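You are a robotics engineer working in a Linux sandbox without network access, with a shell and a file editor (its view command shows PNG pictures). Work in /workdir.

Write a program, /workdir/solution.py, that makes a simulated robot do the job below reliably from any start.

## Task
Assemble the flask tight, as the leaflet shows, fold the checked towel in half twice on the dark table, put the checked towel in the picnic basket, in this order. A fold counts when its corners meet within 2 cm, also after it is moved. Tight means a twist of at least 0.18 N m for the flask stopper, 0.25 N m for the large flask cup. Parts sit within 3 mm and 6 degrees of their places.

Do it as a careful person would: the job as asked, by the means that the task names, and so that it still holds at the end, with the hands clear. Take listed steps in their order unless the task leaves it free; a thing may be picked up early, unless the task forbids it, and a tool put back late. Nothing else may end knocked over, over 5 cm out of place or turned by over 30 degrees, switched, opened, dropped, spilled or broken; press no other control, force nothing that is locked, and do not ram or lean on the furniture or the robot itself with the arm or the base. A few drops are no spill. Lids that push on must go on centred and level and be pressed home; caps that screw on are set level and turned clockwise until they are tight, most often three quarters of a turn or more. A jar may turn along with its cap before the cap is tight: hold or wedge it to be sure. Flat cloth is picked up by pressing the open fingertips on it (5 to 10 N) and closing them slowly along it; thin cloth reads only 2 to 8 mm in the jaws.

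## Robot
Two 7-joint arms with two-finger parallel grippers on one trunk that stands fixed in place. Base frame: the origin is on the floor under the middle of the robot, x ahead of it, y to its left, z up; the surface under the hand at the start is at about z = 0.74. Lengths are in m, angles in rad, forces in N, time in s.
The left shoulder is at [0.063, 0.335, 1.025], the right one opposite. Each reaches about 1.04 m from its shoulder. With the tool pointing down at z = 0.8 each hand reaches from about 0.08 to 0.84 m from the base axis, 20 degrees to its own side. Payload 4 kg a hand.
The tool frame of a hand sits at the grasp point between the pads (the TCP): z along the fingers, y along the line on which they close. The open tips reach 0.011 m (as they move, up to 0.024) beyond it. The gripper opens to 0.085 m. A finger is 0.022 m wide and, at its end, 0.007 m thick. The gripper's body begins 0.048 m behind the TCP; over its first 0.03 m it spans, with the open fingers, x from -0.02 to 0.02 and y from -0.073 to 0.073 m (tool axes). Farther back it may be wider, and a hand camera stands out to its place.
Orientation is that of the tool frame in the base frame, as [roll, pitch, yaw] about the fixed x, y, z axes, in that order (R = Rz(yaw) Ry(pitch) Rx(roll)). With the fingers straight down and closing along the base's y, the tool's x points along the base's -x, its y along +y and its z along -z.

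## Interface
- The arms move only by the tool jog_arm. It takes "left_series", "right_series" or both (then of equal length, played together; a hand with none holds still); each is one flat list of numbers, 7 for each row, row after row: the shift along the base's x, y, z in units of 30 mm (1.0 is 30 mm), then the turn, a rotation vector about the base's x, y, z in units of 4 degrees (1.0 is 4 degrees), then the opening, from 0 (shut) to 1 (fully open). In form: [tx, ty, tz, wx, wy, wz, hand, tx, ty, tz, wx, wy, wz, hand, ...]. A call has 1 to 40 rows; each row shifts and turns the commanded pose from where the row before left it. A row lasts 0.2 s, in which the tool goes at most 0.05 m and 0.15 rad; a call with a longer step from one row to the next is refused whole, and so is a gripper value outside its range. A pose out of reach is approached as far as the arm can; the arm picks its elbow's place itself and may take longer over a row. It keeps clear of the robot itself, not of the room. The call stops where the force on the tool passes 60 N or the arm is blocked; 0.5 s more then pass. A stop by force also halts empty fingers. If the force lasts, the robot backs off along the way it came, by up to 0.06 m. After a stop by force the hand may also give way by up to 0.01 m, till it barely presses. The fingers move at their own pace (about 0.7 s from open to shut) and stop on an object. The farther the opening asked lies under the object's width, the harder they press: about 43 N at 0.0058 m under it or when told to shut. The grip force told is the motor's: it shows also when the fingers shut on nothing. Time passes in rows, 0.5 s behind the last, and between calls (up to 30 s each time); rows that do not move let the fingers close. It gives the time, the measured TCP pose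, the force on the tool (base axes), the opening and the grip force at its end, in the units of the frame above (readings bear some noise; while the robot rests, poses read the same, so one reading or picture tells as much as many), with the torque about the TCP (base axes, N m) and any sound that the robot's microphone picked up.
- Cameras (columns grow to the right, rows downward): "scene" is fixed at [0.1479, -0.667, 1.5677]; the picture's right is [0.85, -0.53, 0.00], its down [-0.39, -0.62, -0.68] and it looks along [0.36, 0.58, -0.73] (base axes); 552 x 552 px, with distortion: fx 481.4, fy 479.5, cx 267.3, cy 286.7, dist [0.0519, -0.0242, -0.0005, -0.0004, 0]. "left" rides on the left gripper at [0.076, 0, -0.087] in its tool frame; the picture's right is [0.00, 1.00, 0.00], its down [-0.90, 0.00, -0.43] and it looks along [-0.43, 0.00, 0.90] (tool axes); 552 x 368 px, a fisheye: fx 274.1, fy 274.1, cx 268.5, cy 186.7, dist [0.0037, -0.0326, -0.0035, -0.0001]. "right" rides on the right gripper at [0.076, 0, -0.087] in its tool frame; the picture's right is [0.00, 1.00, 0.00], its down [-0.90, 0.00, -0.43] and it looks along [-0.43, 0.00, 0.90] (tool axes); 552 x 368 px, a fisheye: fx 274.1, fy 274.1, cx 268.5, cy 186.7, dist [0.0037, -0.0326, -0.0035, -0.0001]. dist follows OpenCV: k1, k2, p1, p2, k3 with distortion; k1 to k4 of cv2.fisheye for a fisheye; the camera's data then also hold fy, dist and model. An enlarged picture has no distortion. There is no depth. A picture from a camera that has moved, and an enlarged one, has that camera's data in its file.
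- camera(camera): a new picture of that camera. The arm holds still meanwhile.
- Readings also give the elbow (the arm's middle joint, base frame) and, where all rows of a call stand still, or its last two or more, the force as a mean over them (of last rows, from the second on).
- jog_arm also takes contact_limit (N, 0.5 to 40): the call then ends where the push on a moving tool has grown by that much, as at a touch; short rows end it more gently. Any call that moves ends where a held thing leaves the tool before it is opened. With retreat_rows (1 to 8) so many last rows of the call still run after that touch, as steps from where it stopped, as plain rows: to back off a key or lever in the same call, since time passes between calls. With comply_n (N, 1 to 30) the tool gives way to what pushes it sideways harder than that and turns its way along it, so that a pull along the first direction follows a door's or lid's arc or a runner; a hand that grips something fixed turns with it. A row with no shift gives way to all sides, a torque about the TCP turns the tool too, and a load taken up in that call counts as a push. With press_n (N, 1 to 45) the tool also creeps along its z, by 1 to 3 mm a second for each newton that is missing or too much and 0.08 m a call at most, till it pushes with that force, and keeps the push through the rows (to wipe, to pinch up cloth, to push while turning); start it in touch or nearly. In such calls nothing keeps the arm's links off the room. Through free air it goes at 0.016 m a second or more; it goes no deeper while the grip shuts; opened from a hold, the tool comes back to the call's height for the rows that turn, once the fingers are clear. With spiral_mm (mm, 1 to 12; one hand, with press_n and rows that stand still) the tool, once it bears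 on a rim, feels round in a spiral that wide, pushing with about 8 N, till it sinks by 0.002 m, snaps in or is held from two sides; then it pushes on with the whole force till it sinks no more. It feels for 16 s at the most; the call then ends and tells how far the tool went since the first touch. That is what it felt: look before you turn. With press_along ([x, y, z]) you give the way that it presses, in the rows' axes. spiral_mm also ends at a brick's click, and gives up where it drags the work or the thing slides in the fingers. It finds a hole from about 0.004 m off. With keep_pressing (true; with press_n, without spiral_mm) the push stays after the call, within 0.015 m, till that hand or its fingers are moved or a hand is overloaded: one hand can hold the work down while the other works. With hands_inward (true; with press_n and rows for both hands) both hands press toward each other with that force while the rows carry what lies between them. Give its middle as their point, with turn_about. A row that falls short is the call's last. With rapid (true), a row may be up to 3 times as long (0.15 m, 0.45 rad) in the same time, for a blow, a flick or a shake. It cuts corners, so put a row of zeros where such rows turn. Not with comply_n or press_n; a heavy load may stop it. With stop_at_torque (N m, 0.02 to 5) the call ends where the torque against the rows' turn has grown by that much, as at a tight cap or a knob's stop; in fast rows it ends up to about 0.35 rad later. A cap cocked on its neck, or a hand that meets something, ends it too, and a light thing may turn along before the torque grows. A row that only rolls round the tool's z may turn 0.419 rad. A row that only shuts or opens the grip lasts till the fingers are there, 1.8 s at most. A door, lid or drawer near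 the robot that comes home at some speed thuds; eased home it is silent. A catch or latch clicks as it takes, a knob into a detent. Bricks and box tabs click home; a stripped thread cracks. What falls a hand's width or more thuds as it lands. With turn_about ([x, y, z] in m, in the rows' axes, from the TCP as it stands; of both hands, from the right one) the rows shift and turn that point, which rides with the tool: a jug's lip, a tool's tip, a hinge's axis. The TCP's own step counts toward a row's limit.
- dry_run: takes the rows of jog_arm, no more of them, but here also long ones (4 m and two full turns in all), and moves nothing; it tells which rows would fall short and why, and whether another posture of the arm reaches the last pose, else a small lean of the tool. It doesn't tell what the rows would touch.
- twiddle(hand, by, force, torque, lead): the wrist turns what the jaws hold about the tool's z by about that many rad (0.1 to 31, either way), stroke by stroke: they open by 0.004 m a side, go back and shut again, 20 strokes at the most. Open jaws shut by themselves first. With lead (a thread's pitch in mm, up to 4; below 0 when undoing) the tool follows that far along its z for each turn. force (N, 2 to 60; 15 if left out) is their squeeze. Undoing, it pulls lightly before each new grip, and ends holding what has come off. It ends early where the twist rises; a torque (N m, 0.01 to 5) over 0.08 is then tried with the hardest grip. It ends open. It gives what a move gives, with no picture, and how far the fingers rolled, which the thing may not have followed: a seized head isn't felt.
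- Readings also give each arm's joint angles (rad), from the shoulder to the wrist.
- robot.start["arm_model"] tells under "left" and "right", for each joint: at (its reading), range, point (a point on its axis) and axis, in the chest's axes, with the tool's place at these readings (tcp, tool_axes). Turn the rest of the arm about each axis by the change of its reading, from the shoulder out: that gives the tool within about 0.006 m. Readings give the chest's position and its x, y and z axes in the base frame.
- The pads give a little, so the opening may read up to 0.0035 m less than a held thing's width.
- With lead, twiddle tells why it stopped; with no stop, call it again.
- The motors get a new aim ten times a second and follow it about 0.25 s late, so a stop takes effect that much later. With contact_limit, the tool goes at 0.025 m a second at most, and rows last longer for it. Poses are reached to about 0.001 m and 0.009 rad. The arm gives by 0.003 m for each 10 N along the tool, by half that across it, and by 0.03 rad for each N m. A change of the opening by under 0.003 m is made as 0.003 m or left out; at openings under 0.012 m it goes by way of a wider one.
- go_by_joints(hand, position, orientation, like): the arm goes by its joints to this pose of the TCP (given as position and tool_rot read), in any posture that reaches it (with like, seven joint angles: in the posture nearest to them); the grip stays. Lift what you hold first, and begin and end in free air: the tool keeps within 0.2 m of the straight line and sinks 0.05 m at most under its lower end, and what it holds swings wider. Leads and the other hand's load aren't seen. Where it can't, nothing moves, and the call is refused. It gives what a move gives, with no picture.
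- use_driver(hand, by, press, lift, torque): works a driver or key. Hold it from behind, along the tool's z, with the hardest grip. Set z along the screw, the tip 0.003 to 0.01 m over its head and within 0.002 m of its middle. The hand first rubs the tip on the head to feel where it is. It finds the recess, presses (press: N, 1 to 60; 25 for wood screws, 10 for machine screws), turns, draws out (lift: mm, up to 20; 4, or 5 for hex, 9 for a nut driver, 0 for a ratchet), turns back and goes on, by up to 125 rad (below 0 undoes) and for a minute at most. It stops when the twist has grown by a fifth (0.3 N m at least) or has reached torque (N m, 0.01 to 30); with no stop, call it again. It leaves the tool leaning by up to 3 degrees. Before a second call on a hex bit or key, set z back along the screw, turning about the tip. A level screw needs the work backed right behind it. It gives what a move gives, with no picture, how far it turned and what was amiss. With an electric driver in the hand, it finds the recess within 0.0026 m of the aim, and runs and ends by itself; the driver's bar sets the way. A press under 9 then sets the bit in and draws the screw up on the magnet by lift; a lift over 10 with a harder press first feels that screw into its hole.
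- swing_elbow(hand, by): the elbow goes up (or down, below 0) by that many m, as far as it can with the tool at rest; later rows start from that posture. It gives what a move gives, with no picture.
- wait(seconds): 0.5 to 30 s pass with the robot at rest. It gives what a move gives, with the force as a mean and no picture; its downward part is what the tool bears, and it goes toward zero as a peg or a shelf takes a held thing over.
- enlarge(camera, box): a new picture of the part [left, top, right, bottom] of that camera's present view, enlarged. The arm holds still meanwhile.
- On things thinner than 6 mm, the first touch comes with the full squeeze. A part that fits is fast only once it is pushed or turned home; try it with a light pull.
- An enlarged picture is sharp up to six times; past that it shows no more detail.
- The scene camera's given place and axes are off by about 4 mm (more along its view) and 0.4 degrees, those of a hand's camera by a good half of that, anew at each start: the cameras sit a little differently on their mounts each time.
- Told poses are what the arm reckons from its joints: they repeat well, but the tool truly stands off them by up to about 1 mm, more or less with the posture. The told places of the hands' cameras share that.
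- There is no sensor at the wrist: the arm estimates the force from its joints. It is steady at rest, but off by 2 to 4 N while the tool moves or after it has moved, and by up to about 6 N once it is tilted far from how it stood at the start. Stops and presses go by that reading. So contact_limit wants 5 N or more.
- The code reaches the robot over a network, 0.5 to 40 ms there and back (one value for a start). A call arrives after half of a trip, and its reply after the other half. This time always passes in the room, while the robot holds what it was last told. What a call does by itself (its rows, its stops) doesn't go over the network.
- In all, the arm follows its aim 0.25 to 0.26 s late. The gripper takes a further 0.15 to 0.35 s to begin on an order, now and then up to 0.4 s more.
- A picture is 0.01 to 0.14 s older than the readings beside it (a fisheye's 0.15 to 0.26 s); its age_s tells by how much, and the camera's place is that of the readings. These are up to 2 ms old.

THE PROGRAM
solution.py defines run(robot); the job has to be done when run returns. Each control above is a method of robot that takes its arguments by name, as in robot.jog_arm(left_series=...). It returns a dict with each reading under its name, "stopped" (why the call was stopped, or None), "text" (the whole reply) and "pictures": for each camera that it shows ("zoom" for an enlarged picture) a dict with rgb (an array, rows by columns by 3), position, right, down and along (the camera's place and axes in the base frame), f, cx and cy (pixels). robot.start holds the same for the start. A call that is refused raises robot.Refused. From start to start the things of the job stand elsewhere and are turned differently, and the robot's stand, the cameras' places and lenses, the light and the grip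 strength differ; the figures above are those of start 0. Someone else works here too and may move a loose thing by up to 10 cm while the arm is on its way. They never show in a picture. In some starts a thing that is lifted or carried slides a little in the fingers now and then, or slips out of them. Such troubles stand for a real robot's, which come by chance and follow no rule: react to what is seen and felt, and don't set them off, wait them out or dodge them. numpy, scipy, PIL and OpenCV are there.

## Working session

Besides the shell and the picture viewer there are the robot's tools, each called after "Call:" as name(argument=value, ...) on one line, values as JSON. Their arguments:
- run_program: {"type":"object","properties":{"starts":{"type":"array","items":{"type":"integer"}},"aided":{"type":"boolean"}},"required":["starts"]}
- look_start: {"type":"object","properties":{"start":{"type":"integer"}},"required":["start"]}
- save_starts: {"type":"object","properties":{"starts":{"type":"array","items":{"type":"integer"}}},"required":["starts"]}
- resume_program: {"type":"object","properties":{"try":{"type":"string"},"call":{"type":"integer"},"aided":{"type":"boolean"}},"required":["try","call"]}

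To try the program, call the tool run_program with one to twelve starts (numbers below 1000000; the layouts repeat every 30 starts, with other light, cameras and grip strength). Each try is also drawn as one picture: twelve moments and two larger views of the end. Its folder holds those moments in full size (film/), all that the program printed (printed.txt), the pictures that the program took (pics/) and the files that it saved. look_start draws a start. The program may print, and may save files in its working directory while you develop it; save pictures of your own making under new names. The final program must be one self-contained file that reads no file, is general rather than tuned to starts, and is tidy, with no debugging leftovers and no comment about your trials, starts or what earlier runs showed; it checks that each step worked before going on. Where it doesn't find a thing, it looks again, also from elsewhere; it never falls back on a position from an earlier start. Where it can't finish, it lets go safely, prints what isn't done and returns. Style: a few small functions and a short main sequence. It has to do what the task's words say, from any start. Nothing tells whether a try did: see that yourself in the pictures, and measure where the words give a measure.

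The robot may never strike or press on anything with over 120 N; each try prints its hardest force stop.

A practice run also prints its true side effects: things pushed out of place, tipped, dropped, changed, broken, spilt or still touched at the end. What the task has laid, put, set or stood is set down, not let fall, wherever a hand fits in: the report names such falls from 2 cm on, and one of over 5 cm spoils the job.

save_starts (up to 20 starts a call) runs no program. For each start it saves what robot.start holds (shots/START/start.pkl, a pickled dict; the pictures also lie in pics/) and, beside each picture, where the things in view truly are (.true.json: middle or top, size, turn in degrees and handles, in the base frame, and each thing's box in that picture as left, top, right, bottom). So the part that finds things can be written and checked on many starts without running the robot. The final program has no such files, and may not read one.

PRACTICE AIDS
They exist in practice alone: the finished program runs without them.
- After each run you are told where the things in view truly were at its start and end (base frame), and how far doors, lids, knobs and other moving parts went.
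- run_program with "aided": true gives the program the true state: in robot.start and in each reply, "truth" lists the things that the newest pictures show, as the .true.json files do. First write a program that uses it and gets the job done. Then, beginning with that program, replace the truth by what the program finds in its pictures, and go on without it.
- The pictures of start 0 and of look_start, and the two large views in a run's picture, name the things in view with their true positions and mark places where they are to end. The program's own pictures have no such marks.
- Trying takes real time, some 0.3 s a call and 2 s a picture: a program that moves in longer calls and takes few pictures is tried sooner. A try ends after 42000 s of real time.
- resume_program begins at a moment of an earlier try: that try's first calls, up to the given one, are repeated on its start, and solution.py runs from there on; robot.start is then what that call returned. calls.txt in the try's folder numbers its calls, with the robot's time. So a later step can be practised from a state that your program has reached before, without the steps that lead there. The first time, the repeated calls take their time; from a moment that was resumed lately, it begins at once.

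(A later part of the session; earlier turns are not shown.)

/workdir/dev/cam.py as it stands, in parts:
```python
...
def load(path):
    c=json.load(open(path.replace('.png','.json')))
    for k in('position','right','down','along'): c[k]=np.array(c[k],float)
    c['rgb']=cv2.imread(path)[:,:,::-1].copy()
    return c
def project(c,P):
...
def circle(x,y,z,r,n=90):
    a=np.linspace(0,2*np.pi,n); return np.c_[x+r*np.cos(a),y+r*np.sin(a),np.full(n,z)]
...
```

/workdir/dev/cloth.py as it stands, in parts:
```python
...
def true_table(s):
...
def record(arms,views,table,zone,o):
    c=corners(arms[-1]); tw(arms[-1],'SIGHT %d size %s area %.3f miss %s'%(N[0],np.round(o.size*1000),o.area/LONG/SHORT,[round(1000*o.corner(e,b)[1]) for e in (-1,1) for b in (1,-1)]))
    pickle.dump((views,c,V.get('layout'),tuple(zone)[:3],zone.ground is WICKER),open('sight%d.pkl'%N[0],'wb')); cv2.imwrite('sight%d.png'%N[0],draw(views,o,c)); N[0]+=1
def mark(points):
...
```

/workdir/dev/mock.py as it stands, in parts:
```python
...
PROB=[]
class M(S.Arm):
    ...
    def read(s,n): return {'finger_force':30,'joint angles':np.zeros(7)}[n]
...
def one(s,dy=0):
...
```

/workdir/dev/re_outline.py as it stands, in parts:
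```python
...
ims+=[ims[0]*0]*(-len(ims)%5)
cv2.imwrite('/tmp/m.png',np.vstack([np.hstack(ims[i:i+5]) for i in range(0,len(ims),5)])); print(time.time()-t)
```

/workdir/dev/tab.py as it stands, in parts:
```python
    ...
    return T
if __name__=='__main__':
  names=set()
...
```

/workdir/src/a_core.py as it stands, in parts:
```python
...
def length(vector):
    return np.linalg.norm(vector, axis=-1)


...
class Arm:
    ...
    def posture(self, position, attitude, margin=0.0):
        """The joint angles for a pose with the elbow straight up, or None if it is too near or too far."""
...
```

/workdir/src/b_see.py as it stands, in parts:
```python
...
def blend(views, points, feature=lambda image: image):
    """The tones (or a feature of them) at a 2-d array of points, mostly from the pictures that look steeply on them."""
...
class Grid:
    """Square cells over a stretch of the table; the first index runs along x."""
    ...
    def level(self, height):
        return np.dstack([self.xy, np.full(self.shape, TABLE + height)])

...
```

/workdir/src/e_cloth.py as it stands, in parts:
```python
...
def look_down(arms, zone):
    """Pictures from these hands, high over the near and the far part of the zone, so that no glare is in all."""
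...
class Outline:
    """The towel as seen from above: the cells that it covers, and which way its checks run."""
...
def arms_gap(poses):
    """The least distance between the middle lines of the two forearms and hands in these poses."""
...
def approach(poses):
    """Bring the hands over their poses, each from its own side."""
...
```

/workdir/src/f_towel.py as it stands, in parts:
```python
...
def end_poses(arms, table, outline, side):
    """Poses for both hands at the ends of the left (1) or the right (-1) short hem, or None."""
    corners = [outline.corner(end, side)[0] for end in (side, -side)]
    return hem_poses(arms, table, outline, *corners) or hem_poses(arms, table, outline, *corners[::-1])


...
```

```bash
cd /workdir; grep -nE "mounted|MISHAP|!!|UNWIND|REFUSED|FAILED|examine|large|mishap" runs/088_start160/log.txt | cut -c1-330 | head -60
```

```text
10:first large flask cup [-0.14] [3 3]
24:mounted cork sleeve 132.3
30:mounted grip band 160.9
36:mounted shoulder ring 187.7
42:mounted leaf infuser 216.4
48:mounted stopper seal 244.0
65:mounted flask stopper 376.2
68:MISHAP the fingers missed the small flask cup
69:  mishap l t 393.3 [0.5727 0.4932 0.7895] [0.3 0.  0. ] F [-0.7, 0.1, 1.4] T [0.07, -0.39, 0.05] op 0.0 22.3
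70:  mishap r t 393.3 [ 0.4199 -0.4785  1.1196] [0.  0.1 0. ] F [-1.3, 0.1, 0.5] T [0.01, -0.08, -0.05] op 0.0851 0.0
71:examine small flask cup 0.5539 [0.5553 0.4079] 3.1416 0 [(np.float32(0.27), 1.6), (np.float32(0.55), 3.1)] {'centre': [0.555, 0.409, 0.764], 'yaw': 87.0, 'tilt': 0, 'foot_top_z': [0.74, 0.788]}
77:mounted small flask cup 433.7
78:measure large flask cup 0.062 [-0.0027 -0.004 ] c 0.6867 u 0.2978 r 0.2507 true (array([ 0.3, -1. ]), 0)
79:  picked large flask cup l t 443.9 [0.3753 0.3801 0.7978] [0.75 0.   0.  ] F [0.3, -0.4, 0.9] T [0.04, -0.23, 0.17] op 0.0536 38.3
80:   !! 446.5 ['stopped in row 5 (left hand): the held thing left the tool; the commanded pose is now the measured one']
81:MISHAP the left arm was stopped on its way
82:  mishap l t 446.5 [0.3806 0.3753 0.9231] [ 0.65  0.   -0.  ] F [-0.9, -0.1, 0.7] T [0.04, -0.22, 0.04] op 0.0395 1.9
84:  mishap r t 446.5 [ 0.4199 -0.4785  1.1196] [0.  0.1 0. ] F [0.2, 0.2, -0.4] T [-0.09, 0.12, -0.1] op 0.0851 0.0
86:examine large flask cup 0.4524 [0.41   0.3376] 1.5708 2.2501 [(np.float32(0.45), 1.6), (np.float32(0.22), 3.1)] {'centre': [0.41, 0.337, 0.767], 'yaw': 39.0, 'tilt': 90, 'foot_top_z': [0.73, 0.804]}
87:measure large flask cup 0.062 [ 0.0065 -0.0043] c 0.0636 u 0.8715 r 0.0376 true (array([ 6.5, -4.3]), 90)
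90:examine large flask cup 0.4505 [0.4106 0.3382] 1.5708 2.2501 [(np.float32(0.45), 1.6), (np.float32(0.22), 3.1)] {'centre': [0.41, 0.337, 0.767], 'yaw': 39.0, 'tilt': 90, 'foot_top_z': [0.73, 0.804]}
91:measure large flask cup 0.062 [0.0004 0.0037] c 0.0526 u 0.6867 r 0.0408 true (array([0.4, 3.7]), 90)
92:  picked large flask cup l t 501.9 [0.4108 0.3381 0.7765] [2.25 0.   0.  ] F [-0.1, -0.7, 1.0] T [0.03, 0.01, 0.23] op 0.0536 38.7
93:   !! 510.0 ['stopped in row 35 (left hand): the held thing left the tool; the commanded pose is now the measured one']
94:MISHAP the left arm was stopped on its way
95:  mishap l t 510.0 [0.5183 0.5069 0.8466] [-1.83  0.   -0.01] F [0.3, -1.4, 1.2] T [0.25, 0.07, 0.08] op 0.0101 1.7
98:  mishap r t 510.0 [ 0.4198 -0.4785  1.1197] [0.  0.1 0. ] F [0.1, -0.5, -0.3] T [-0.01, -0.05, 0.06] op 0.0851 0.0
103:FAILED the large flask cup is nowhere to be seen
108:   !! 597.1 ['left hand out of reach, approached as far as the arm can: row 2 (row 2: joint 4 at its end (1 is at the shoulder); short by 0.021 ']
```

View /workdir/runs/088_start160/film.png

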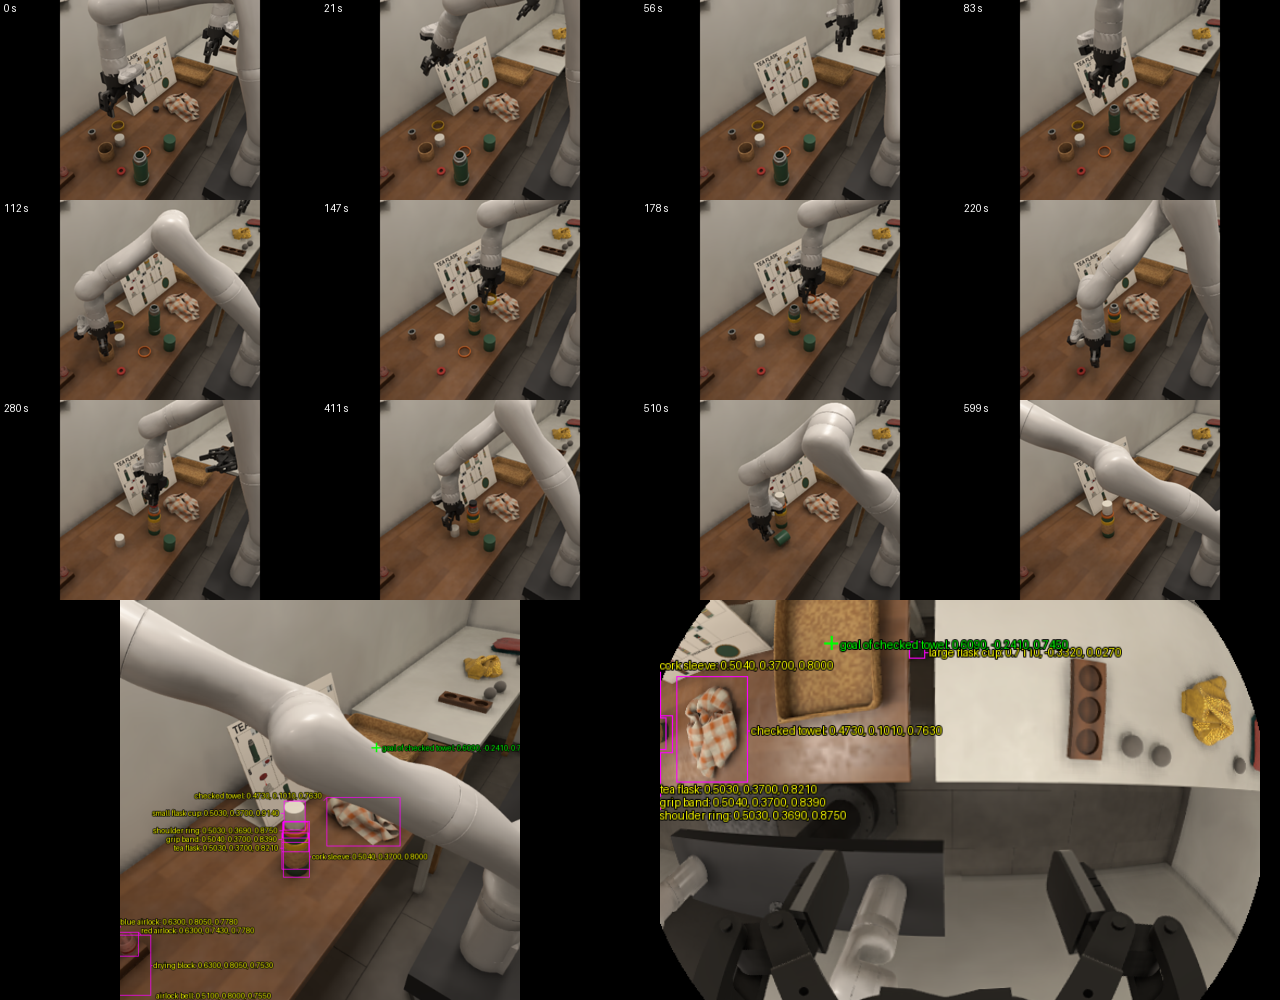

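```bash
cd /workdir && grep -n "parked" runs/088_start179/log.txt; awk '/^zone/{p=1} p' runs/088_start179/log.txt | grep -v widths | cut -c1-200 | head -60; echo ======; grep -nE -B6 -m2 "hands were stopped" runs/088_start171/log.txt | cut -c1-420
```

```text
96:parked [0.4675 0.3025] 656.6
zone Zone(near=np.float64(0.20800000000000013), far=np.float64(0.5630000000000002), y=np.float64(-0.21599999999999986), ground=Ground(mix=(1, -0.5, -1.3), reach=20)) 0.208 0.735 [array([ 0.426, -0.601
parked [0.4675 0.3025] 656.6
ATTEMPT 0 kind 0 t 656.6 real 1064
elbow reset left [ 0.33   0.653 -1.091  1.171  0.569  1.625 -1.285]
SIGHT 0 size [201. 256.] area 0.280 miss [24, 46, 30, 26] t 667.2 real 1072 [[410,-282,1],[461,-457,1],[375,-369,75],[358,-236,1]] open 0.26 
    lifted 50 l 3.1/39 r 2.3/37
    taut 0.357 l 3.1/39 r 2.3/37
SIGHT 1 size [364. 295.] area 0.509 miss [37, 2, 18, 8] t 712.2 real 1240 [[262,-179,1],[509,-409,1],[358,-186,9],[463,-80,12]] open 0.51 
    lifted 50 l 2.3/39 r 2.3/38
    taut 0.334 l 2.3/39 r 2.3/37
elbow reset left [ 0.621  0.48  -0.417  1.187  0.19   1.513 -1.004]
SIGHT 2 size [263. 359.] area 0.564 miss [3, 28, 2, 4] t 747.4 real 1336 [[507,-38,3],[484,-371,1],[391,-213,1],[297,-27,1]] open 0.56 
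   !! 765.6 ['stopped in row 1 (left hand): the held thing left the tool; the commanded pose is now the measured one']
    lifted 50 l 0.0/31 r 2.7/39
    lifted 55 l 0.0/28
    lifted 62 l 0.0/31
    lifted 70 l 0.0/31
MISHAP the fingers did not get the towel
SIGHT 3 size [257. 357.] area 0.536 miss [12, 18, -2, 4] t 803.7 real 1515 [[495,-41,3],[479,-367,1],[378,-215,1],[304,-47,1]] open 0.54 
    lifted 50 l 2.3/39 r 2.7/39
    taut 0.182 l 2.0/38 r 2.7/39
elbow reset left [ 0.569  0.497 -0.511  1.176  0.239  1.532 -1.042]
elbow reset right [ 1.751 -0.522  1.333  1.751  0.525  1.539 -0.483]
SIGHT 4 size [314. 311.] area 0.621 miss [11, 20, 21, 5] t 857.8 real 1669 [[506,-282,15],[229,-235,-49],[310,-105,8],[493,19,1]] open 0.62 
   !! 880.5 ['stopped in row 3 (right hand): the held thing left the tool; the commanded pose is now the measured one']
    lifted 50 l 2.3/39 r 0.0/30
    lifted 55 r 1.6/39
    taut 0.257 l 2.3/39 r 1.6/38
elbow reset left [ 0.667  0.468 -0.333  1.189  0.148  1.511 -0.969]
elbow reset right [ 0.813  0.042  1.047  1.752 -0.033  1.37   0.244]
SIGHT 5 size [326. 282.] area 0.634 miss [17, 3, 0, 17] t 930.9 real 1843 [[530,-7,16],[210,-67,-86],[218,-255,-123],[513,-257,21]] open 0.66 
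   !! 942.7 ['stopped in row 12 (right hand): the held thing left the tool; the commanded pose is now the measured one']
    lifted 50 l 0.0/31 r 0.0/29
    lifted 55 l 1.6/39 r 0.0/31
   !! 978.7 ['stopped in row 3 (right hand): the held thing left the tool; the commanded pose is now the measured one']
    lifted 62 r 0.0/29
    lifted 70 r 0.0/31
MISHAP the fingers did not get the towel
elbow reset right [-0.576  0.063 -0.429  1.721  0.028  1.365  0.143]
SIGHT 6 size [320.  20.] area 0.048 miss [5, -20, -1, -20] t 1001.0 real 2025 [[184,-74,-683],[154,-102,-677],[226,-332,-739],[277,-235,-737]] open 0.2 
    lifted 50 r 0.0/28
    lifted 55 r 0.0/32
    lifted 62 r 0.0/29
    lifted 70 r 0.0/31
MISHAP the fingers did not get the towel
elbow reset left [ 0.356  0.613 -0.991  1.18   0.504  1.588 -1.237]
elbow reset right [-0.627  0.065 -0.478  1.71   0.028  1.372  0.141]
SIGHT 7 size [318.  20.] area 0.047 miss [5, -20, 1, -20] t 1067.0 real 2178 [[184,-74,-683],[154,-102,-677],[226,-332,-739],[277,-235,-737]] open 0.2 
    lifted 50 r 0.0/31
    lifted 55 r 0.0/29
    lifted 62 r 0.0/31
    lifted 70 r 0.0/32
MISHAP the fingers did not get the towel
elbow reset left [ 0.351  0.634 -1.028  1.166  0.529  1.611 -1.255]
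elbow reset right [-0.49   0.052 -0.326  1.719  0.016  1.368  0.157]
SIGHT 8 size [322.  20.] area 0.047 miss [5, -20, -1, -20] t 1133.0 real 2329 [[184,-74,-683],[154,-102,-677],[226,-332,-739],[277,-235,-737]] open 0.2 
    lifted 50 r 0.0/31
    lifted 55 r 0.0/31
    lifted 62 r 0.0/31
    lifted 70 r 0.0/32
======
236-    lifted 50 l 4.0/8 r 2.9/23
237-    taut 0.340 l 4.0/8 r 2.9/22
238-elbow reset right [-0.36   0.333 -0.422  1.4    0.133  1.442 -0.061]
239-SIGHT 14 size [284. 422.] area 0.810 miss [6, 3, 6, 0] t 1556.9 real 3437 [[680,-5,6],[681,-411,18],[401,-386,1],[387,-12,1]] open 0.82 
240-    widths [0.4   0.394 0.409] depths [0.26  0.272 0.284]
241-   !! 1562.6 ['left hand out of reach, approached as far as the arm can: row 24 (row 24: joint 4, 6 at its end (1 is at the shoulder); short by 0']
242:MISHAP the hands were stopped on their way to the towel
243-elbow reset right [ 0.206  0.304  0.375  1.417 -0.112  1.443  0.171]
244-SIGHT 15 size [286. 420.] area 0.809 miss [5, 4, 7, 0] t 1573.5 real 3449 [[680,-5,6],[681,-411,18],[401,-386,1],[387,-12,1]] open 0.82 
245-    widths [0.401 0.394 0.408] depths [0.26  0.272 0.284]
246-   !! 1579.3 ['left hand out of reach, approached as far as the arm can: row 24 (row 24: joint 4, 6 at its end (1 is at the shoulder); short by 0']
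247:MISHAP the hands were stopped on their way to the towel
```

```bash
cd /workdir && cat > /tmp/sh.py <<'EOF'
import sys,cv2,numpy as np
T=[]
for a in sys.argv[2:]:
    s,r=a.split(':'); r=[int(x) for x in r.split('-')]
    for n in range(r[0],r[-1]+1):
        im=cv2.imread(f'/workdir/runs/{sys.argv[1]}_start{s}/sight{n}.png')
        if im is None: continue
        o=np.zeros((220,300,3),np.uint8); o[:im.shape[0],:im.shape[1]]=im[:220,:300]; cv2.putText(o,f'{s} {n}',(3,14),0,0.5,(0,255,0),1); T.append(o)
T+=[T[0]*0]*(-len(T)%6); cv2.imwrite('/tmp/m.png',np.vstack([np.hstack(T[i:i+6]) for i in range(0,len(T),6)]))
EOF
python3 /tmp/sh.py 088 179:0-5 171:5-16
```

```text
(no output)
```

View /tmp/m.png

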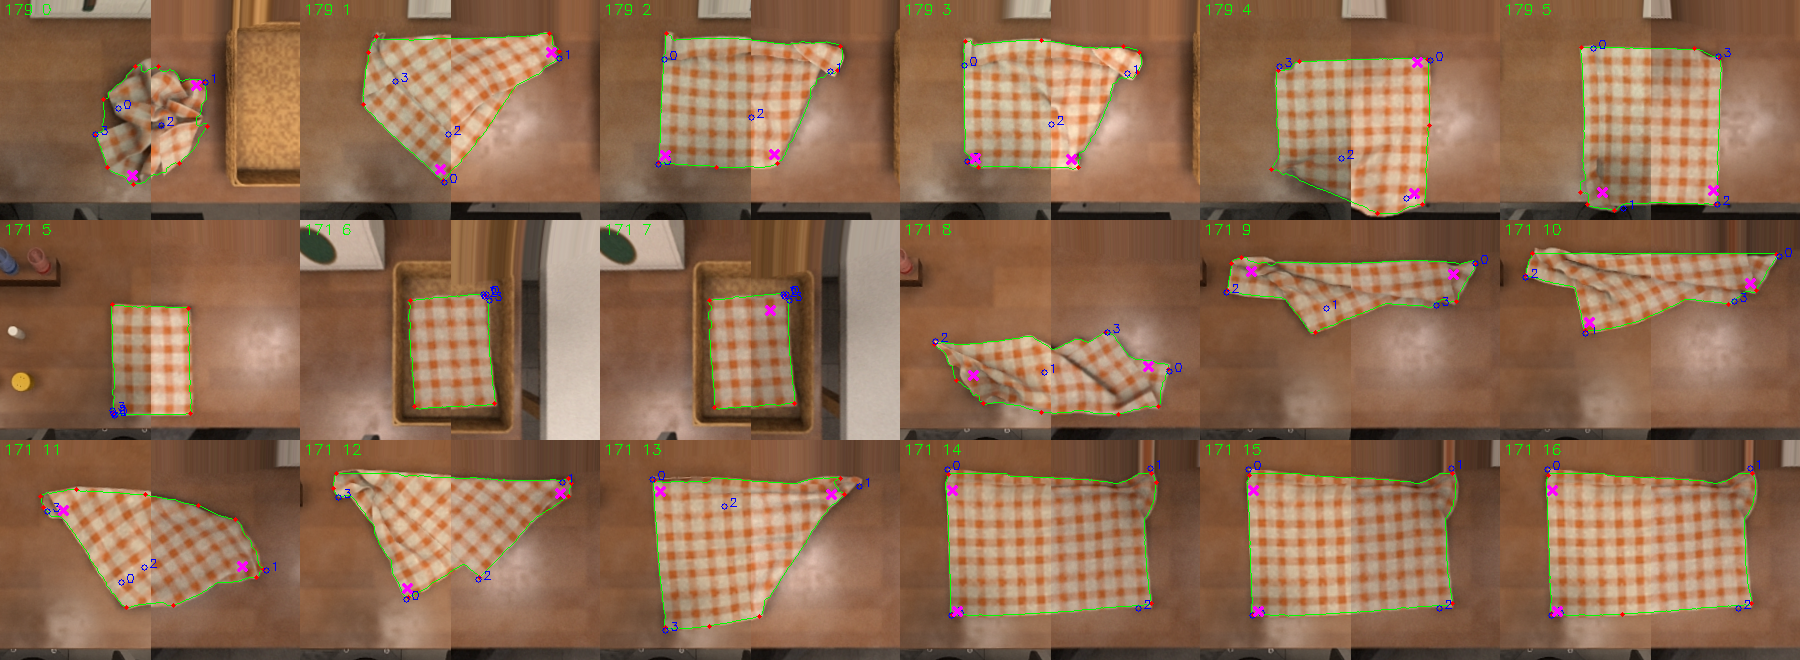

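```bash
cd /workdir && for d in runs/08[38]_*; do grep -h "^zone" $d/log.txt | sed -E 's/.*near=np.float64\(([0-9.]{5}).*true Zone\(near=([0-9.]{4}).*/\1 \2/' | tr '\n' ';'; done; echo; grep -h '!!' runs/088*/log.txt | grep -v "held thing" | cut -c1-200 | grep -v "^   !! [0-9.]* \['stopped in row [0-9]* (right hand): the force" | head -40; grep -c "held thing" runs/088*/log.txt | tr '\n' ' '; sed -n 1,72p dev/mock.py
```

```text
0.370 0.37;0.272 0.27;0.320 0.31;0.320 0.31;0.320 0.31;0.372 0.37;0.320 0.31;0.322 0.31;0.272 0.27;0.368 0.37;0.422 0.42;0.205 0.21;0.270 0.27;0.324 0.31;0.322 0.31;0.372 0.37;0.323 0.31;0.270 0.27;0.270 0.27;0.320 0.31;0.325 0.31;0.370 0.37;0.208 0.21;
   !! 597.1 ['left hand out of reach, approached as far as the arm can: row 2 (row 2: joint 4 at its end (1 is at the shoulder); short by 0.021 ']
   !! 1689.5 ["right hand out of reach, approached as far as the arm can: row 18 (row 18: the arm would meet the robot's body; short by 0.007 m a"]
   !! 1704.2 ['right hand out of reach, approached as far as the arm can: row 8 (row 8: joint 3, 5 at its end (1 is at the shoulder); short by 0.']
   !! 1707.9 ['right hand out of reach, approached as far as the arm can: row 4 (row 4: joint 3, 5 at its end (1 is at the shoulder); short by 0.']
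   !! 2030.8 ["right hand out of reach, approached as far as the arm can: row 19 (row 19: the arm would meet the robot's body; short by 0.019 m a"]
   !! 723.0 ["right hand out of reach, approached as far as the arm can: row 1 (row 1: the arm can't take that pose from this posture; short by "]
   !! 1580.6 ["right hand out of reach, approached as far as the arm can: row 18 (row 18: the arm would meet the robot's body; short by 0.027 m a"]
   !! 1562.6 ['left hand out of reach, approached as far as the arm can: row 24 (row 24: joint 4, 6 at its end (1 is at the shoulder); short by 0']
   !! 1579.3 ['left hand out of reach, approached as far as the arm can: row 24 (row 24: joint 4, 6 at its end (1 is at the shoulder); short by 0']
   !! 1596.0 ['left hand out of reach, approached as far as the arm can: row 24 (row 24: joint 4, 6 at its end (1 is at the shoulder); short by 0']
   !! 1612.9 ['left hand out of reach, approached as far as the arm can: row 24 (row 24: joint 4, 6 at its end (1 is at the shoulder); short by 0']
   !! 1632.0 ['right hand out of reach, approached as far as the arm can: row 27 (row 27: the arm would meet the other arm; short by 0.011 m and ']
   !! 1656.4 ['left hand out of reach, approached as far as the arm can: row 24 (row 24: joint 6 at its end (1 is at the shoulder); short by 0.00']
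   !! 1675.4 ['right hand out of reach, approached as far as the arm can: row 27 (row 27: the arm would meet the other arm; short by 0.011 m and ']
   !! 1700.3 ['right hand out of reach, approached as far as the arm can: row 27 (row 27: the arm would meet the other arm; short by 0.011 m and ']
   !! 1725.0 ['left hand out of reach, approached as far as the arm can: row 27 (row 27: the arm would meet the other arm; short by 0.035 m and 0']
   !! 1755.9 ['left hand out of reach, approached as far as the arm can: row 28 (row 28: the arm would meet the other arm; short by 0.012 m and 0']
   !! 1781.4 ['left hand out of reach, approached as far as the arm can: row 27 (row 27: the arm would meet the other arm; short by 0.027 m and 0']
   !! 1807.3 ['stopped in row 29 (left hand): the arm was blocked (arm near the other arm); the commanded pose is now the measured one'] [[0.19, -0.0188, 1.22], [0.4168, -0.3703, 0.8891], [1.229, 1.08
runs/088_start153/log.txt:7 runs/088_start154/log.txt:5 runs/088_start158/log.txt:0 runs/088_start160/log.txt:6 runs/088_start163/log.txt:2 runs/088_start164/log.txt:1 runs/088_start166/log.txt:10 runs/088_start169/log.txt:2 runs/088_start171/log.txt:4 runs/088_start174/log.txt:8 runs/088_start177/log.txt:5 runs/088_start179/log.txt:4 # kinematic mock: runs folds and pack on every layout and reports rows that my arm model cannot reach
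import sys,numpy as np,types
sys.path.insert(0,'/workdir'); import solution as S
from scipy.spatial.transform import Rotation
for n in ('log','show','st','rel','peek','peek_scene','gaps','mark','keep','record','flat','strip','keep_corner','keep_top'): setattr(S,n,lambda *a,**k:None)
S.V.update(kind=1,k=0); S.log=lambda *a,**k:PROB.append(a) if 'no stroke' in str(a[0]) else None
PROB=[]
class M(S.Arm):
    def __init__(s,side,pair):
        s.side=side; s.winding=-1 if side=='left' else 1; s.shoulder=np.array([0.06,-0.33*s.winding,1.025]); s.width=S.JAWS; s.load=None; s.pair=pair; pair.append(s)
        s.aim,s.attitude=S.rest_pose(s); s.attitude=np.array(s.attitude,float)
    position=property(lambda s:s.aim); axes=property(lambda s:S.tool_axes(s.attitude)); opening=property(lambda s:max(s.width,0.0041))
    def read(s,n): return {'finger_force':30,'joint angles':np.zeros(7)}[n]
    def resync(s): pass
    clock=0; lens_error=np.ones(3)
    def close_up(s,*a): return None
    def picture(s): return None
    def call(s,*a,**k): return {}
def play(paths,**o):
    import traceback; where='>'.join(f.name+':'+f.line[:70]*(f.name=='fold_across') for f in traceback.extract_stack()[2:-1] if f.name not in('follow','go','carry','<module>','lift'))
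    n=max(map(len,paths.values())); worst={}
    for k in range(n):
        for a,p in paths.items():
            a.aim,a.attitude=p[min(k,len(p)-1)]
            span=S.length(a.aim-0.31*S.tool_axes(a.attitude)[:,2]-a.shoulder); j=a.posture(a.aim,a.attitude)
            if j is None: worst[a.side+' reach']=max(worst.get(a.side+' reach',0),round(max(0.245-span,span-0.735),3)); worst[a.side+' span']=round(span,2)
            elif not a.reaches(a.aim,a.attitude,0): worst[a.side+' joint']=np.round(j[5:],1).tolist()
        if all(a.posture(a.aim,a.attitude) is not None for a in a.pair):
            g=S.arms_gap({b:(b.aim,b.attitude) for b in a.pair})
            if g<0.09: worst['gap']=min(worst.get('gap',9),round(g,3))
    if worst: PROB.append((where,worst))
    return True
S.play=play
class Rect(S.Outline):
    def __init__(s,centre,size,table,zone,angle=0):
        s.centre,s.ahead,s.left,s.size=centre,S.heading(angle),S.heading(angle+np.pi/2),np.array(size); s.area=s.size.prod(); s.folded=size[1]<0.2
        s.grid=g=S.Grid(centre-0.3,centre+0.3,0.002); s.mask=np.all(np.abs((g.xy-centre)@np.array([s.ahead,s.left]).T)<np.array(size)/2,-1)
        s.depth=(S.ndimage.distance_transform_edt(s.mask)-S.ndimage.distance_transform_edt(~s.mask))*0.002
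        x=g.xy[...,0]; s.handy=(x>zone.near+0.03)&(x<zone.far-0.04)&(table.grid.lookup(table.to_clutter,g.xy)>0.035)
    def middle_line(s,g,a): return g
class Corner:
    def __init__(s,arm,table,o,end,side,shifts=(0,)):
        s.tip=o.corner(end,side)[0]; s.inward=np.array([-end*o.ahead,-side*o.left]); s.miss=0.0062
        try: S.look_closely(arm,table,s.tip,s.inward.sum(0),shifts)
        except S.Mishap: PROB.append(('no look',arm.side,end,side,s.tip.round(2)))
    def height(s): return 0
S.Corner=Corner; S.sample=lambda v,p:np.ones(p.shape,np.float32)
S.crimp=lambda arm,table,o,c:S.crimp_as(0,arm,table,c)
S.drift=lambda b,a,w,xy,most:np.array([-most,0]); S.wood_colour=lambda v:0; S.find_basket=lambda v:None
def one(s,dy=0):
    t,z=S.true_table(s); z=z._replace(y=z.y+dy); pair=[]; arms=M('left',pair),M('right',pair); PROB.clear()
    try:
        S.look_down(arms,z); o=Rect(np.array([z.far-0.035-0.14,z.y]),(0.305,0.43),t,z)
        p=S.hem_poses(arms,t,o,o.corner(-1,1)[0],o.corner(-1,-1)[0])
        if p is None: PROB.append(('near hem',None))
        else:
            S.approach(p); S.follow({a:[q] for a,q in p.items()}); S.pinch(p); c=S.Carrier(arms,t); c.span=0.4; c.carry([(c.middle,0.2,S.ABREAST),(np.array([t.front+0.13,z.y]),0.38,S.ABREAST)]); c.lay(z.y,S.SHORT,z.far-0.035); S.release(arms); S.look_down(arms,z)
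        for side in (1,-1):
            if S.end_poses(arms,t,o,side) is None: PROB.append(('end %d'%side,None))
        S.corners_clean(arms,t,o,1,1); S.dress_corners(arms,t,o); S.look_down(arms,z); S.corners_clean(arms,t,o,-1,1)
        S.fold_lengthwise(arms,t,z,S.long_middle(o)); m=np.mean([S.tips_of(a)[:2] for a in arms],0); S.look_down(arms,z)
        S.fold_across(arms,t,z,Rect(m-[0.066,0],(0.1565,0.43),t,z)); m=np.mean([S.tips_of(a)[:2] for a in arms],0); S.look_down(arms,z)
        o=Rect(m-[0.095,0],(0.217,0.1565),t,z); S.rest(arms[0],t); S.corner_gap(arms[1],t,o,-1,S.open_side(z),0)
        (x,y),ang=t.basket; zb=S.Zone(x-0.16,x+0.185,y); ob=Rect(t.basket[0]+[0.005,0],(0.217,0.1565),t,zb,ang)
        S.see_basket=lambda arms,t:(S.rest(arms[0],t),S.look_down(arms[1:],zb),(ob,1))[2]
        S.pack(arms,t,z,o); S.fetch(arms,t,z); S.rest_both(arms,t)
    except S.Failure as f:
        import traceback; PROB.append(('FAIL',str(f),[x.name for x in traceback.extract_tb(f.__traceback__)][1:]))
    if PROB: print(s,'front %.2f far %.2f y %.2f'%(t.front,z.far,z.y),*PROB,sep='\n     ' if len(PROB)>1 else ' ')
S.pack=S._pack
for a in sys.argv[1:] or range(30): one(*[f(v) for f,v in zip((int,float),str(a).split(':'))])
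```

```bash
cd /workdir && cat dev/sights.py; cat > /tmp/a1.py <<'EOF'
import sys,pickle,numpy as np
sys.path.insert(0,'/workdir'); sys.argv=sys.argv[:1]+['']; 
src=open('/workdir/dev/mock.py').read().split('def one(')[0].replace('S.Corner=Corner; S.sample=lambda v,p:np.ones(p.shape,np.float32)','').replace("S.wood_colour=lambda v:0;","")
exec(src)
d='/workdir/runs/088_start171/'
t,z=S.true_table(21)
for n in (14,18):
    v,c,_,zz,w=pickle.load(open(d+'sight%d.pkl'%n,'rb')); z=S.Zone(*zz); o=S.Outline(v,t,z)
    for side in (1,-1):
        pair=[]; arms=M('left',pair),M('right',pair); S.look_down(arms,z); PROB.clear()
        p=S.end_poses(arms,t,o,side)
        if p is None: print(n,side,None); continue
        print(n,side,[(np.round(q[0],3),np.round(q[1],2),np.round(a.posture(*q),2)) for a,q in p.items()],'gap',S.arms_gap(p)); S.approach(p); print('   ',PROB)
v=pickle.load(open('/workdir/runs/088_start179/survey2.pkl','rb'))
for ys in ((-0.5,-0.3),(-0.3,-0.1),(-0.1,0.1),(0.1,0.3),(0.3,0.5)):
    g=S.Grid((0.19,ys[0]),(0.24,ys[1]),0.004); b=np.median(S.blend(v,g.level(0)),1); print(ys,np.round(b@[1,3,0],2))
print(g.xy[:,0,0])
EOF
python3 /tmp/a1.py
```

```text
import sys,glob,pickle,re,numpy as np,cv2
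for f in ('a_core','b_see','c_table','d_flask','e_cloth','f_towel'): exec(open(f'/workdir/src/{f}.py').read())
for f in ('layouts','cloth'): exec(open(f'/workdir/dev/{f}.py').read())
def log(*a): pass
np.set_printoptions(precision=1,suppress=True,linewidth=200)
def events(run):
    """(start, attempt, kind, sight number) of the sights that came just before F1, F2, the pack and the end"""
    for d in sorted(glob.glob(f'/workdir/runs/{run}_start*')):
        n=k=None; results=0; seen=set()
        for l in open(d+'/log.txt'):
            if l.startswith('ATTEMPT'): k=int(l.split()[1]); results=0
            m=re.match(r'SIGHT (\d+)',l)
            if m: n=int(m[1])
            if l.startswith('FLAT'): yield d,k,'flat',n
            if l.startswith('RESULT') and results<3: yield d,k,('strip','packet','basket')[results],n; results+=1
def sight(d,n):
    views,c,lay,zone,w=pickle.load(open(f"{d}/sight{n}.pkl","rb")); table,_=true_table(lay); return views,c,table,Zone(*zone,WICKER if w else WOOD)
import time as _t
14 1 [(array([ 0.638, -0.015,  0.765]), array([-3.11,  0.15, -0.  ]), array([ 0.5 ,  1.3 ,  0.  ,  0.49, -0.08,  1.49,  2.62])), (array([ 0.396, -0.023,  0.766]), array([ 0.03,  0.35, -0.  ]), array([ 0.92,  0.69,  0.  ,  2.08,  1.09,  0.31, -1.94]))] gap 0.2194015663242351
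    [('', {'left joint': [2.0, 2.5], 'left reach': np.float64(0.004), 'left span': np.float64(0.74)})]
14 -1 [(array([ 0.412, -0.388,  0.766]), array([-0.05,  0.45, -0.1 ]), array([ 1.26,  1.35,  0.  ,  0.47,  0.43,  1.1 , -1.34])), (array([ 0.637, -0.392,  0.762]), array([ 2.8 , -0.05,  0.5 ]), array([0.13, 1.08, 0.  , 1.15, 0.5 , 1.17, 2.39]))] gap 0.23579878982642946
    [('', {'right joint': [1.4, 2.5]})]
18 1 [(array([ 0.638, -0.015,  0.765]), array([-3.11,  0.15, -0.  ]), array([ 0.5 ,  1.3 ,  0.  ,  0.49, -0.08,  1.49,  2.62])), (array([ 0.396, -0.023,  0.766]), array([ 0.03,  0.35, -0.  ]), array([ 0.92,  0.69,  0.  ,  2.08,  1.09,  0.31, -1.94]))] gap 0.2194015663242351
    [('', {'left joint': [2.0, 2.5], 'left reach': np.float64(0.004), 'left span': np.float64(0.74)})]
18 -1 [(array([ 0.412, -0.392,  0.766]), array([-0.05,  0.45, -0.1 ]), array([ 1.26,  1.37,  0.  ,  0.42,  0.42,  1.13, -1.33])), (array([ 0.637, -0.392,  0.762]), array([ 2.8 , -0.05,  0.5 ]), array([0.13, 1.08, 0.  , 1.15, 0.5 , 1.17, 2.39]))] gap 0.23729014752105562
    [('', {'right joint': [1.4, 2.5]})]
(-0.5, -0.3) [-2.16 -2.15 -2.14 -2.13 -1.77 -1.01 -0.95 -0.64 -0.2   0.01  0.02  0.03  0.03]
(-0.3, -0.1) [-2.22 -2.22 -2.21 -2.21 -1.98 -1.32 -1.18 -0.81 -0.24  0.01  0.05  0.05  0.05]
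(-0.1, 0.1) [-2.25 -2.25 -2.25 -2.27 -2.09 -1.5  -1.31 -0.93 -0.35 -0.01  0.04  0.04  0.  ]
(0.1, 0.3) [-2.28 -2.25 -2.27 -2.26 -2.19 -1.58 -1.3  -0.98 -0.5  -0.16 -0.06 -0.07 -0.06]
(0.3, 0.5) [-2.27 -2.26 -2.27 -2.23 -2.12 -1.3  -0.99 -0.96 -0.62 -0.28 -0.13 -0.12 -0.13]
[0.19  0.194 0.198 0.202 0.206 0.21  0.214 0.218 0.222 0.226 0.23  0.234 0.238]
```

```bash
cd /workdir && python3 - <<'EOF'
import pickle,cv2,numpy as np,sys
sys.path.insert(0,'/workdir'); import solution as S
v=pickle.load(open('runs/088_start179/survey2.pkl','rb'))
T=[]
for k in (18,21):
    im=cv2.resize(v[k]['rgb'][...,::-1],None,fx=1.6,fy=1.6,interpolation=cv2.INTER_CUBIC)
    for y in np.arange(-0.7,0.7,0.1):
        q=(S.project(v[k],S.at((0.22,y),0))+0.5)*1.6-0.5; cv2.circle(im,(int(round(q[0])),int(round(q[1]))),1,(0,255,0),-1)
    T.append(im)
cv2.imwrite('/tmp/m.png',np.hstack(T))
EOF
```

```text
(no output)
```

View /tmp/m.png

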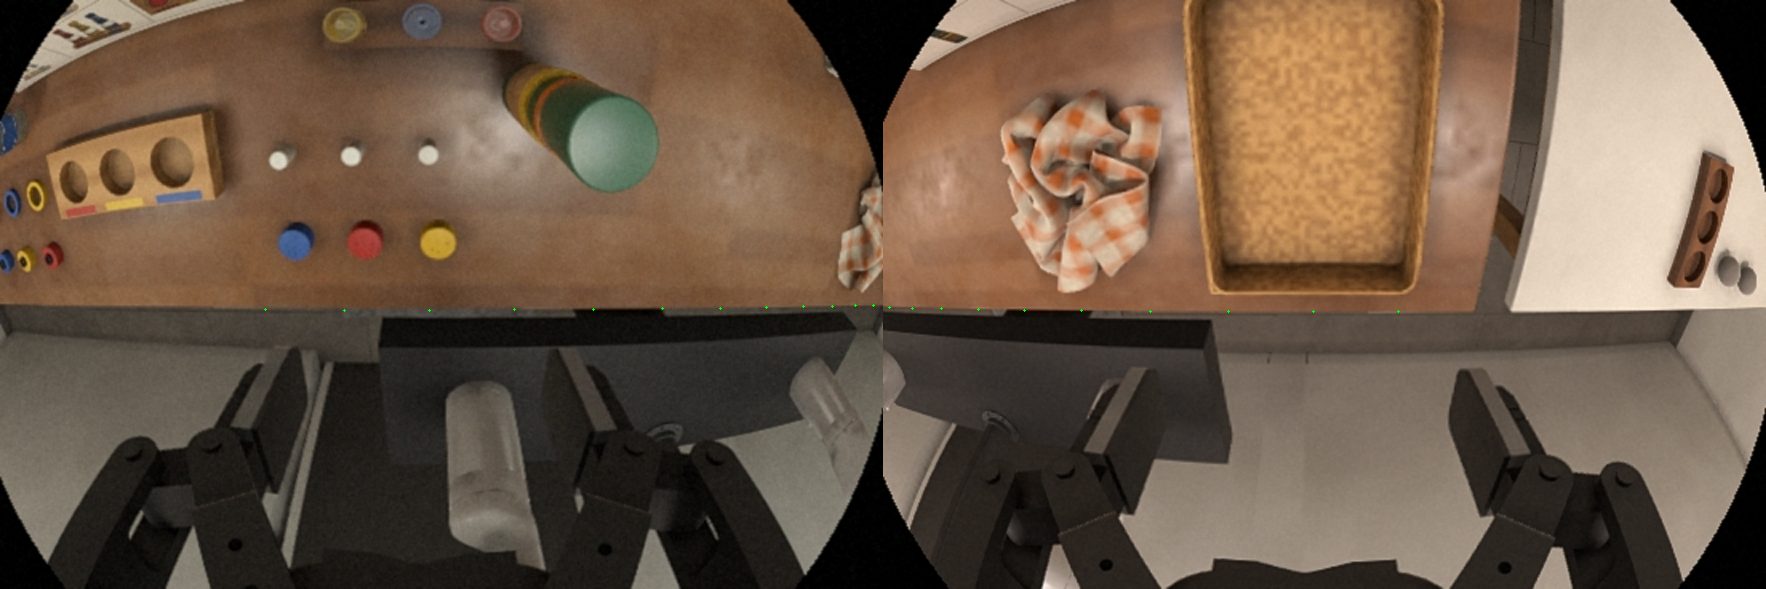

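```bash
cd /workdir && for s in runs/083_*; do echo -n "${s: -3}: "; grep -E "CRIMP .* -1 r|^ATTEMPT" $s/log.txt | sed -E 's/ATTEMPT.*/|/; s/ +CRIMP none -1 r z ([0-9-]+) seen ([0-9]+)/\1(s\2)/; s/ +CRIMP ([0-9]) -1 r n [0-9] z ([0-9-]+) seen ([0-9]+) -> ([0-9-]+).*/\2(s\3)>k\1>\4/' | tr '\n' ' '; echo; done; for s in runs/088_*; do echo -n "${s: -3}: "; awk '/^ATTEMPT/{printf "| "} /^SIGHT/{printf "."} /taut/{printf "T%s",substr($2,3,2)} /stroked/{printf "s%s",$2} /^FLAT/{printf " F "} /no stroke/{printf "x"}' $s/log.txt | cut -c1-330; echo; done
```

```text
120: | 1(s2)>k2>1 1(s2) | 1(s8) | 11(s9)>k0>9 9(s4)>k1>8 8(s4)>k2>11 | 
121: | 2(s33) | 21(s1)>k2>20 20(s2)>k0>20 20(s6)>k1>2 18(s1)>k2>18 18(s2)>k0>17 17(s1)>k1>18 17(s1)>k1>16 16(s2)>k2>16 16(s2)>k0>16 | 
122: | 1(s33) | 1(s6)>k1>1 1(s4) | 3(s2) | 1(s6) 
125: | 1(s3) | 1(s3)>k0>1 1(s3) | 
126: | 9(s6)>k0>7 7(s6)>k1>9 9(s7)>k2>6 | 3(s8) | 
127: | 12(s33)>k2>10 10(s33)>k0>8 8(s13)>k1>8 5(s5)>k2>5 5(s8)>k0>-16 -16(s5) 1(s7) | 0(s10) | 1(s8)>k2>1 1(s19) | 8(s33)>k0>8 8(s10)>k1>7 7(s33)>k2>7 
129: | 1(s9)>k2>1 1(s8) | 1(s9) | 1(s7) | 1(s9)>k1>1 1(s7) | 
131: | 16(s4)>k0>16 16(s3)>k1>16 16(s2)>k2>16 | -55(s33)>k1>-55 -55(s33) 1(s5)>k1>1 1(s5) 
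132: | 28(s4)>k2>28 28(s5)>k0>28 28(s6)>k1>28 14(s8)>k0>14 14(s8)>k1>14 14(s9)>k2>14 14(s7)>k1>14 14(s8)>k2>13 13(s7)>k0>46 | 14(s6)>k1>14 14(s7)>k2>14 14(s7)>k0>14 | 
135: | 1(s4)>k1>1 1(s5) 1(s4)>k0>1 1(s6) | 3(s3) | 10(s8)>k1>3 3(s4) 1(s3) 
142: | 13(s5)>k0>8 8(s5)>k1>6 6(s4)>k2>8 | 13(s11)>k0>9 9(s27)>k1>9 9(s7)>k2>8 | 2(s3)>k1>4 4(s4) | 
149: | 2(s3) | 
153: | .T32.T25.T36.T34.. F ...| ..T40.T35.slsr.T35.. F ...| ..T45.T25.slslslsrsrsr.. F ..| ..T35.T43.T36.. F ...| ..T47..T36.T24.T23.slslslsrsrsr.T38.. F .| ...T19.T31.T32

154: | .T29.T38.T28.T28.T23.T36.. F ..| .T35.T35.sl. F ...| ..T29.T27.T29.T29.T28.T28.T24.T39.. F ...| ..T39.T35.T42.T35..T38.. F ...

158: | .T34.T32.T36.sr.T39.T35.. F ...| ..T40.T35.T35.T35.T35.T42.T36.. F ...| ..T43.T36.. F ...

160: 
163: | .T42.T22.slslslsrsrsr.T39.. F ...| ..T27.T25.T39.T35.. F ..| ..T21.T34.T38.T37.T39.T31.T20.T38.sr. F ...| ..T40.T39.T38.sr.T39.T38.T38.T38.slsr.T35.T38.sr.T35.T38.sr.T35.T38.sr.T35.T38.sr.T35

164: | .T33.T30.T29.T20.T21.T22.T42.T17.T35.sr.T35.slsr. F ..| ..T40.T36.T36.T37.T35.T35.T39.T40.T34.sr.T39.. F ..| ..T26.T26.T26.T17.T28.T23.T39.T34.sr. F ..| ..T21.T37.T35.T34.. F ...

166: | ..T47.T25.T36.. F ...| ..T45.T35.T27.T22.T21.T26| ..T33.T34.T20.T21.T25.T34.T26.slslslsrsrsr.. F ..| ..T45.T49.T30.T25.slslslsrsrsr.. F ..| ..T36.T23.slslslsrsrsr.T23.slslslsrsrsr

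169: | .T37.T17.T40.T35.sr..T37.. F ...| ..T36.T33.T24.T23.T47.T37.T23.sr. F ..| .T19.T22.T17.T40.T41.T34.T37.T41.T39.T34.T36.sr.T41.slslslxsrsr.T35.sr.T40.T35.sr.T40.T35.. F ...

171: | .T39.T36.. F ...| ..T39.T41.T42.T42.T36.T34.............T24.. F ..| ..T32.T40.T29.T28.T28.T29.T21.T28.T28.T22.slslslsrsrsr.sl. F ...

174: | ....T41.T38.T29.T28.T24.T31.T37.T35.. F .| ..T21.T37.T36.T37.T39.T43.T36.sr.T34.T35.sr.T40.sr. F ..| ..T18.T32.T25.slslslsrsrsr.T24.T26.T38.sr. F ..| ..T42

177: | .T21.T39.T33.T39.T36.T39.T35.T35.. F ...| ..T36.T35.T35.T34.. F ..| ..T41.T39.T40.T37.T40.T37.T21.T39.slslslsrsrsr.sl.T38.T34.T23.T42.T29.T22.T25.T24.T24.T28.T23.slslslsrsrsr.. F ..

179: | .T35.T33..T18.T25....................| ...................
```

```bash
cd /workdir && cat > /tmp/c4.py <<'EOF'
import sys,glob,pickle,cv2,numpy as np
sys.path.insert(0,'/workdir'); import solution as S
def stacks(runs):
    for d in sorted(sum((glob.glob('/workdir/runs/%s_*'%r) for r in runs),[])):
        for f in sorted(glob.glob(d+'/corner*.pkl'),key=lambda f:int(f.split('corner')[-1][:-4])):
            v,rough,inward,t,k=pickle.load(open(f,'rb'))
            if len(v)>=2 and t is not None and S.length(t[:,:2]-rough).max()<0.06: yield '%s.%s.%d%s'%(d[-12:-9],d[-3:],k,'tb'[int(inward[0][0]<0)]),v,rough,inward,t
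if __name__=='__main__':
    T=[]
    for tag,v,rough,inward,t in stacks(['088']):
        if np.ptp(t[:,2])<0.0175 or len(T)>=12: continue
        ims=[]
        for w in v:
            im=np.ascontiguousarray(w['rgb'][...,::-1]); s=300/max(im.shape[:2]); im=cv2.resize(im,None,fx=s,fy=s,interpolation=cv2.INTER_AREA); o=np.zeros((300,300,3),np.uint8); o[:im.shape[0],:im.shape[1]]=im
            q=S.project(w,t[t[:,2].argmax()])*s; cv2.circle(o,(int(q[0]),int(q[1])),3,(255,0,0),1); ims.append(o)
        o=np.hstack(ims); cv2.putText(o,tag+' dz %.0f'%(1000*np.ptp(t[:,2])),(3,14),0,0.5,(0,255,0),1); T.append(o)
    T+=[T[0]*0]*(-len(T)%3); cv2.imwrite('/tmp/m.png',np.vstack([np.hstack(T[i:i+3]) for i in range(0,len(T),3)]))
EOF
python3 /tmp/c4.py
```

```text
(no output)
```

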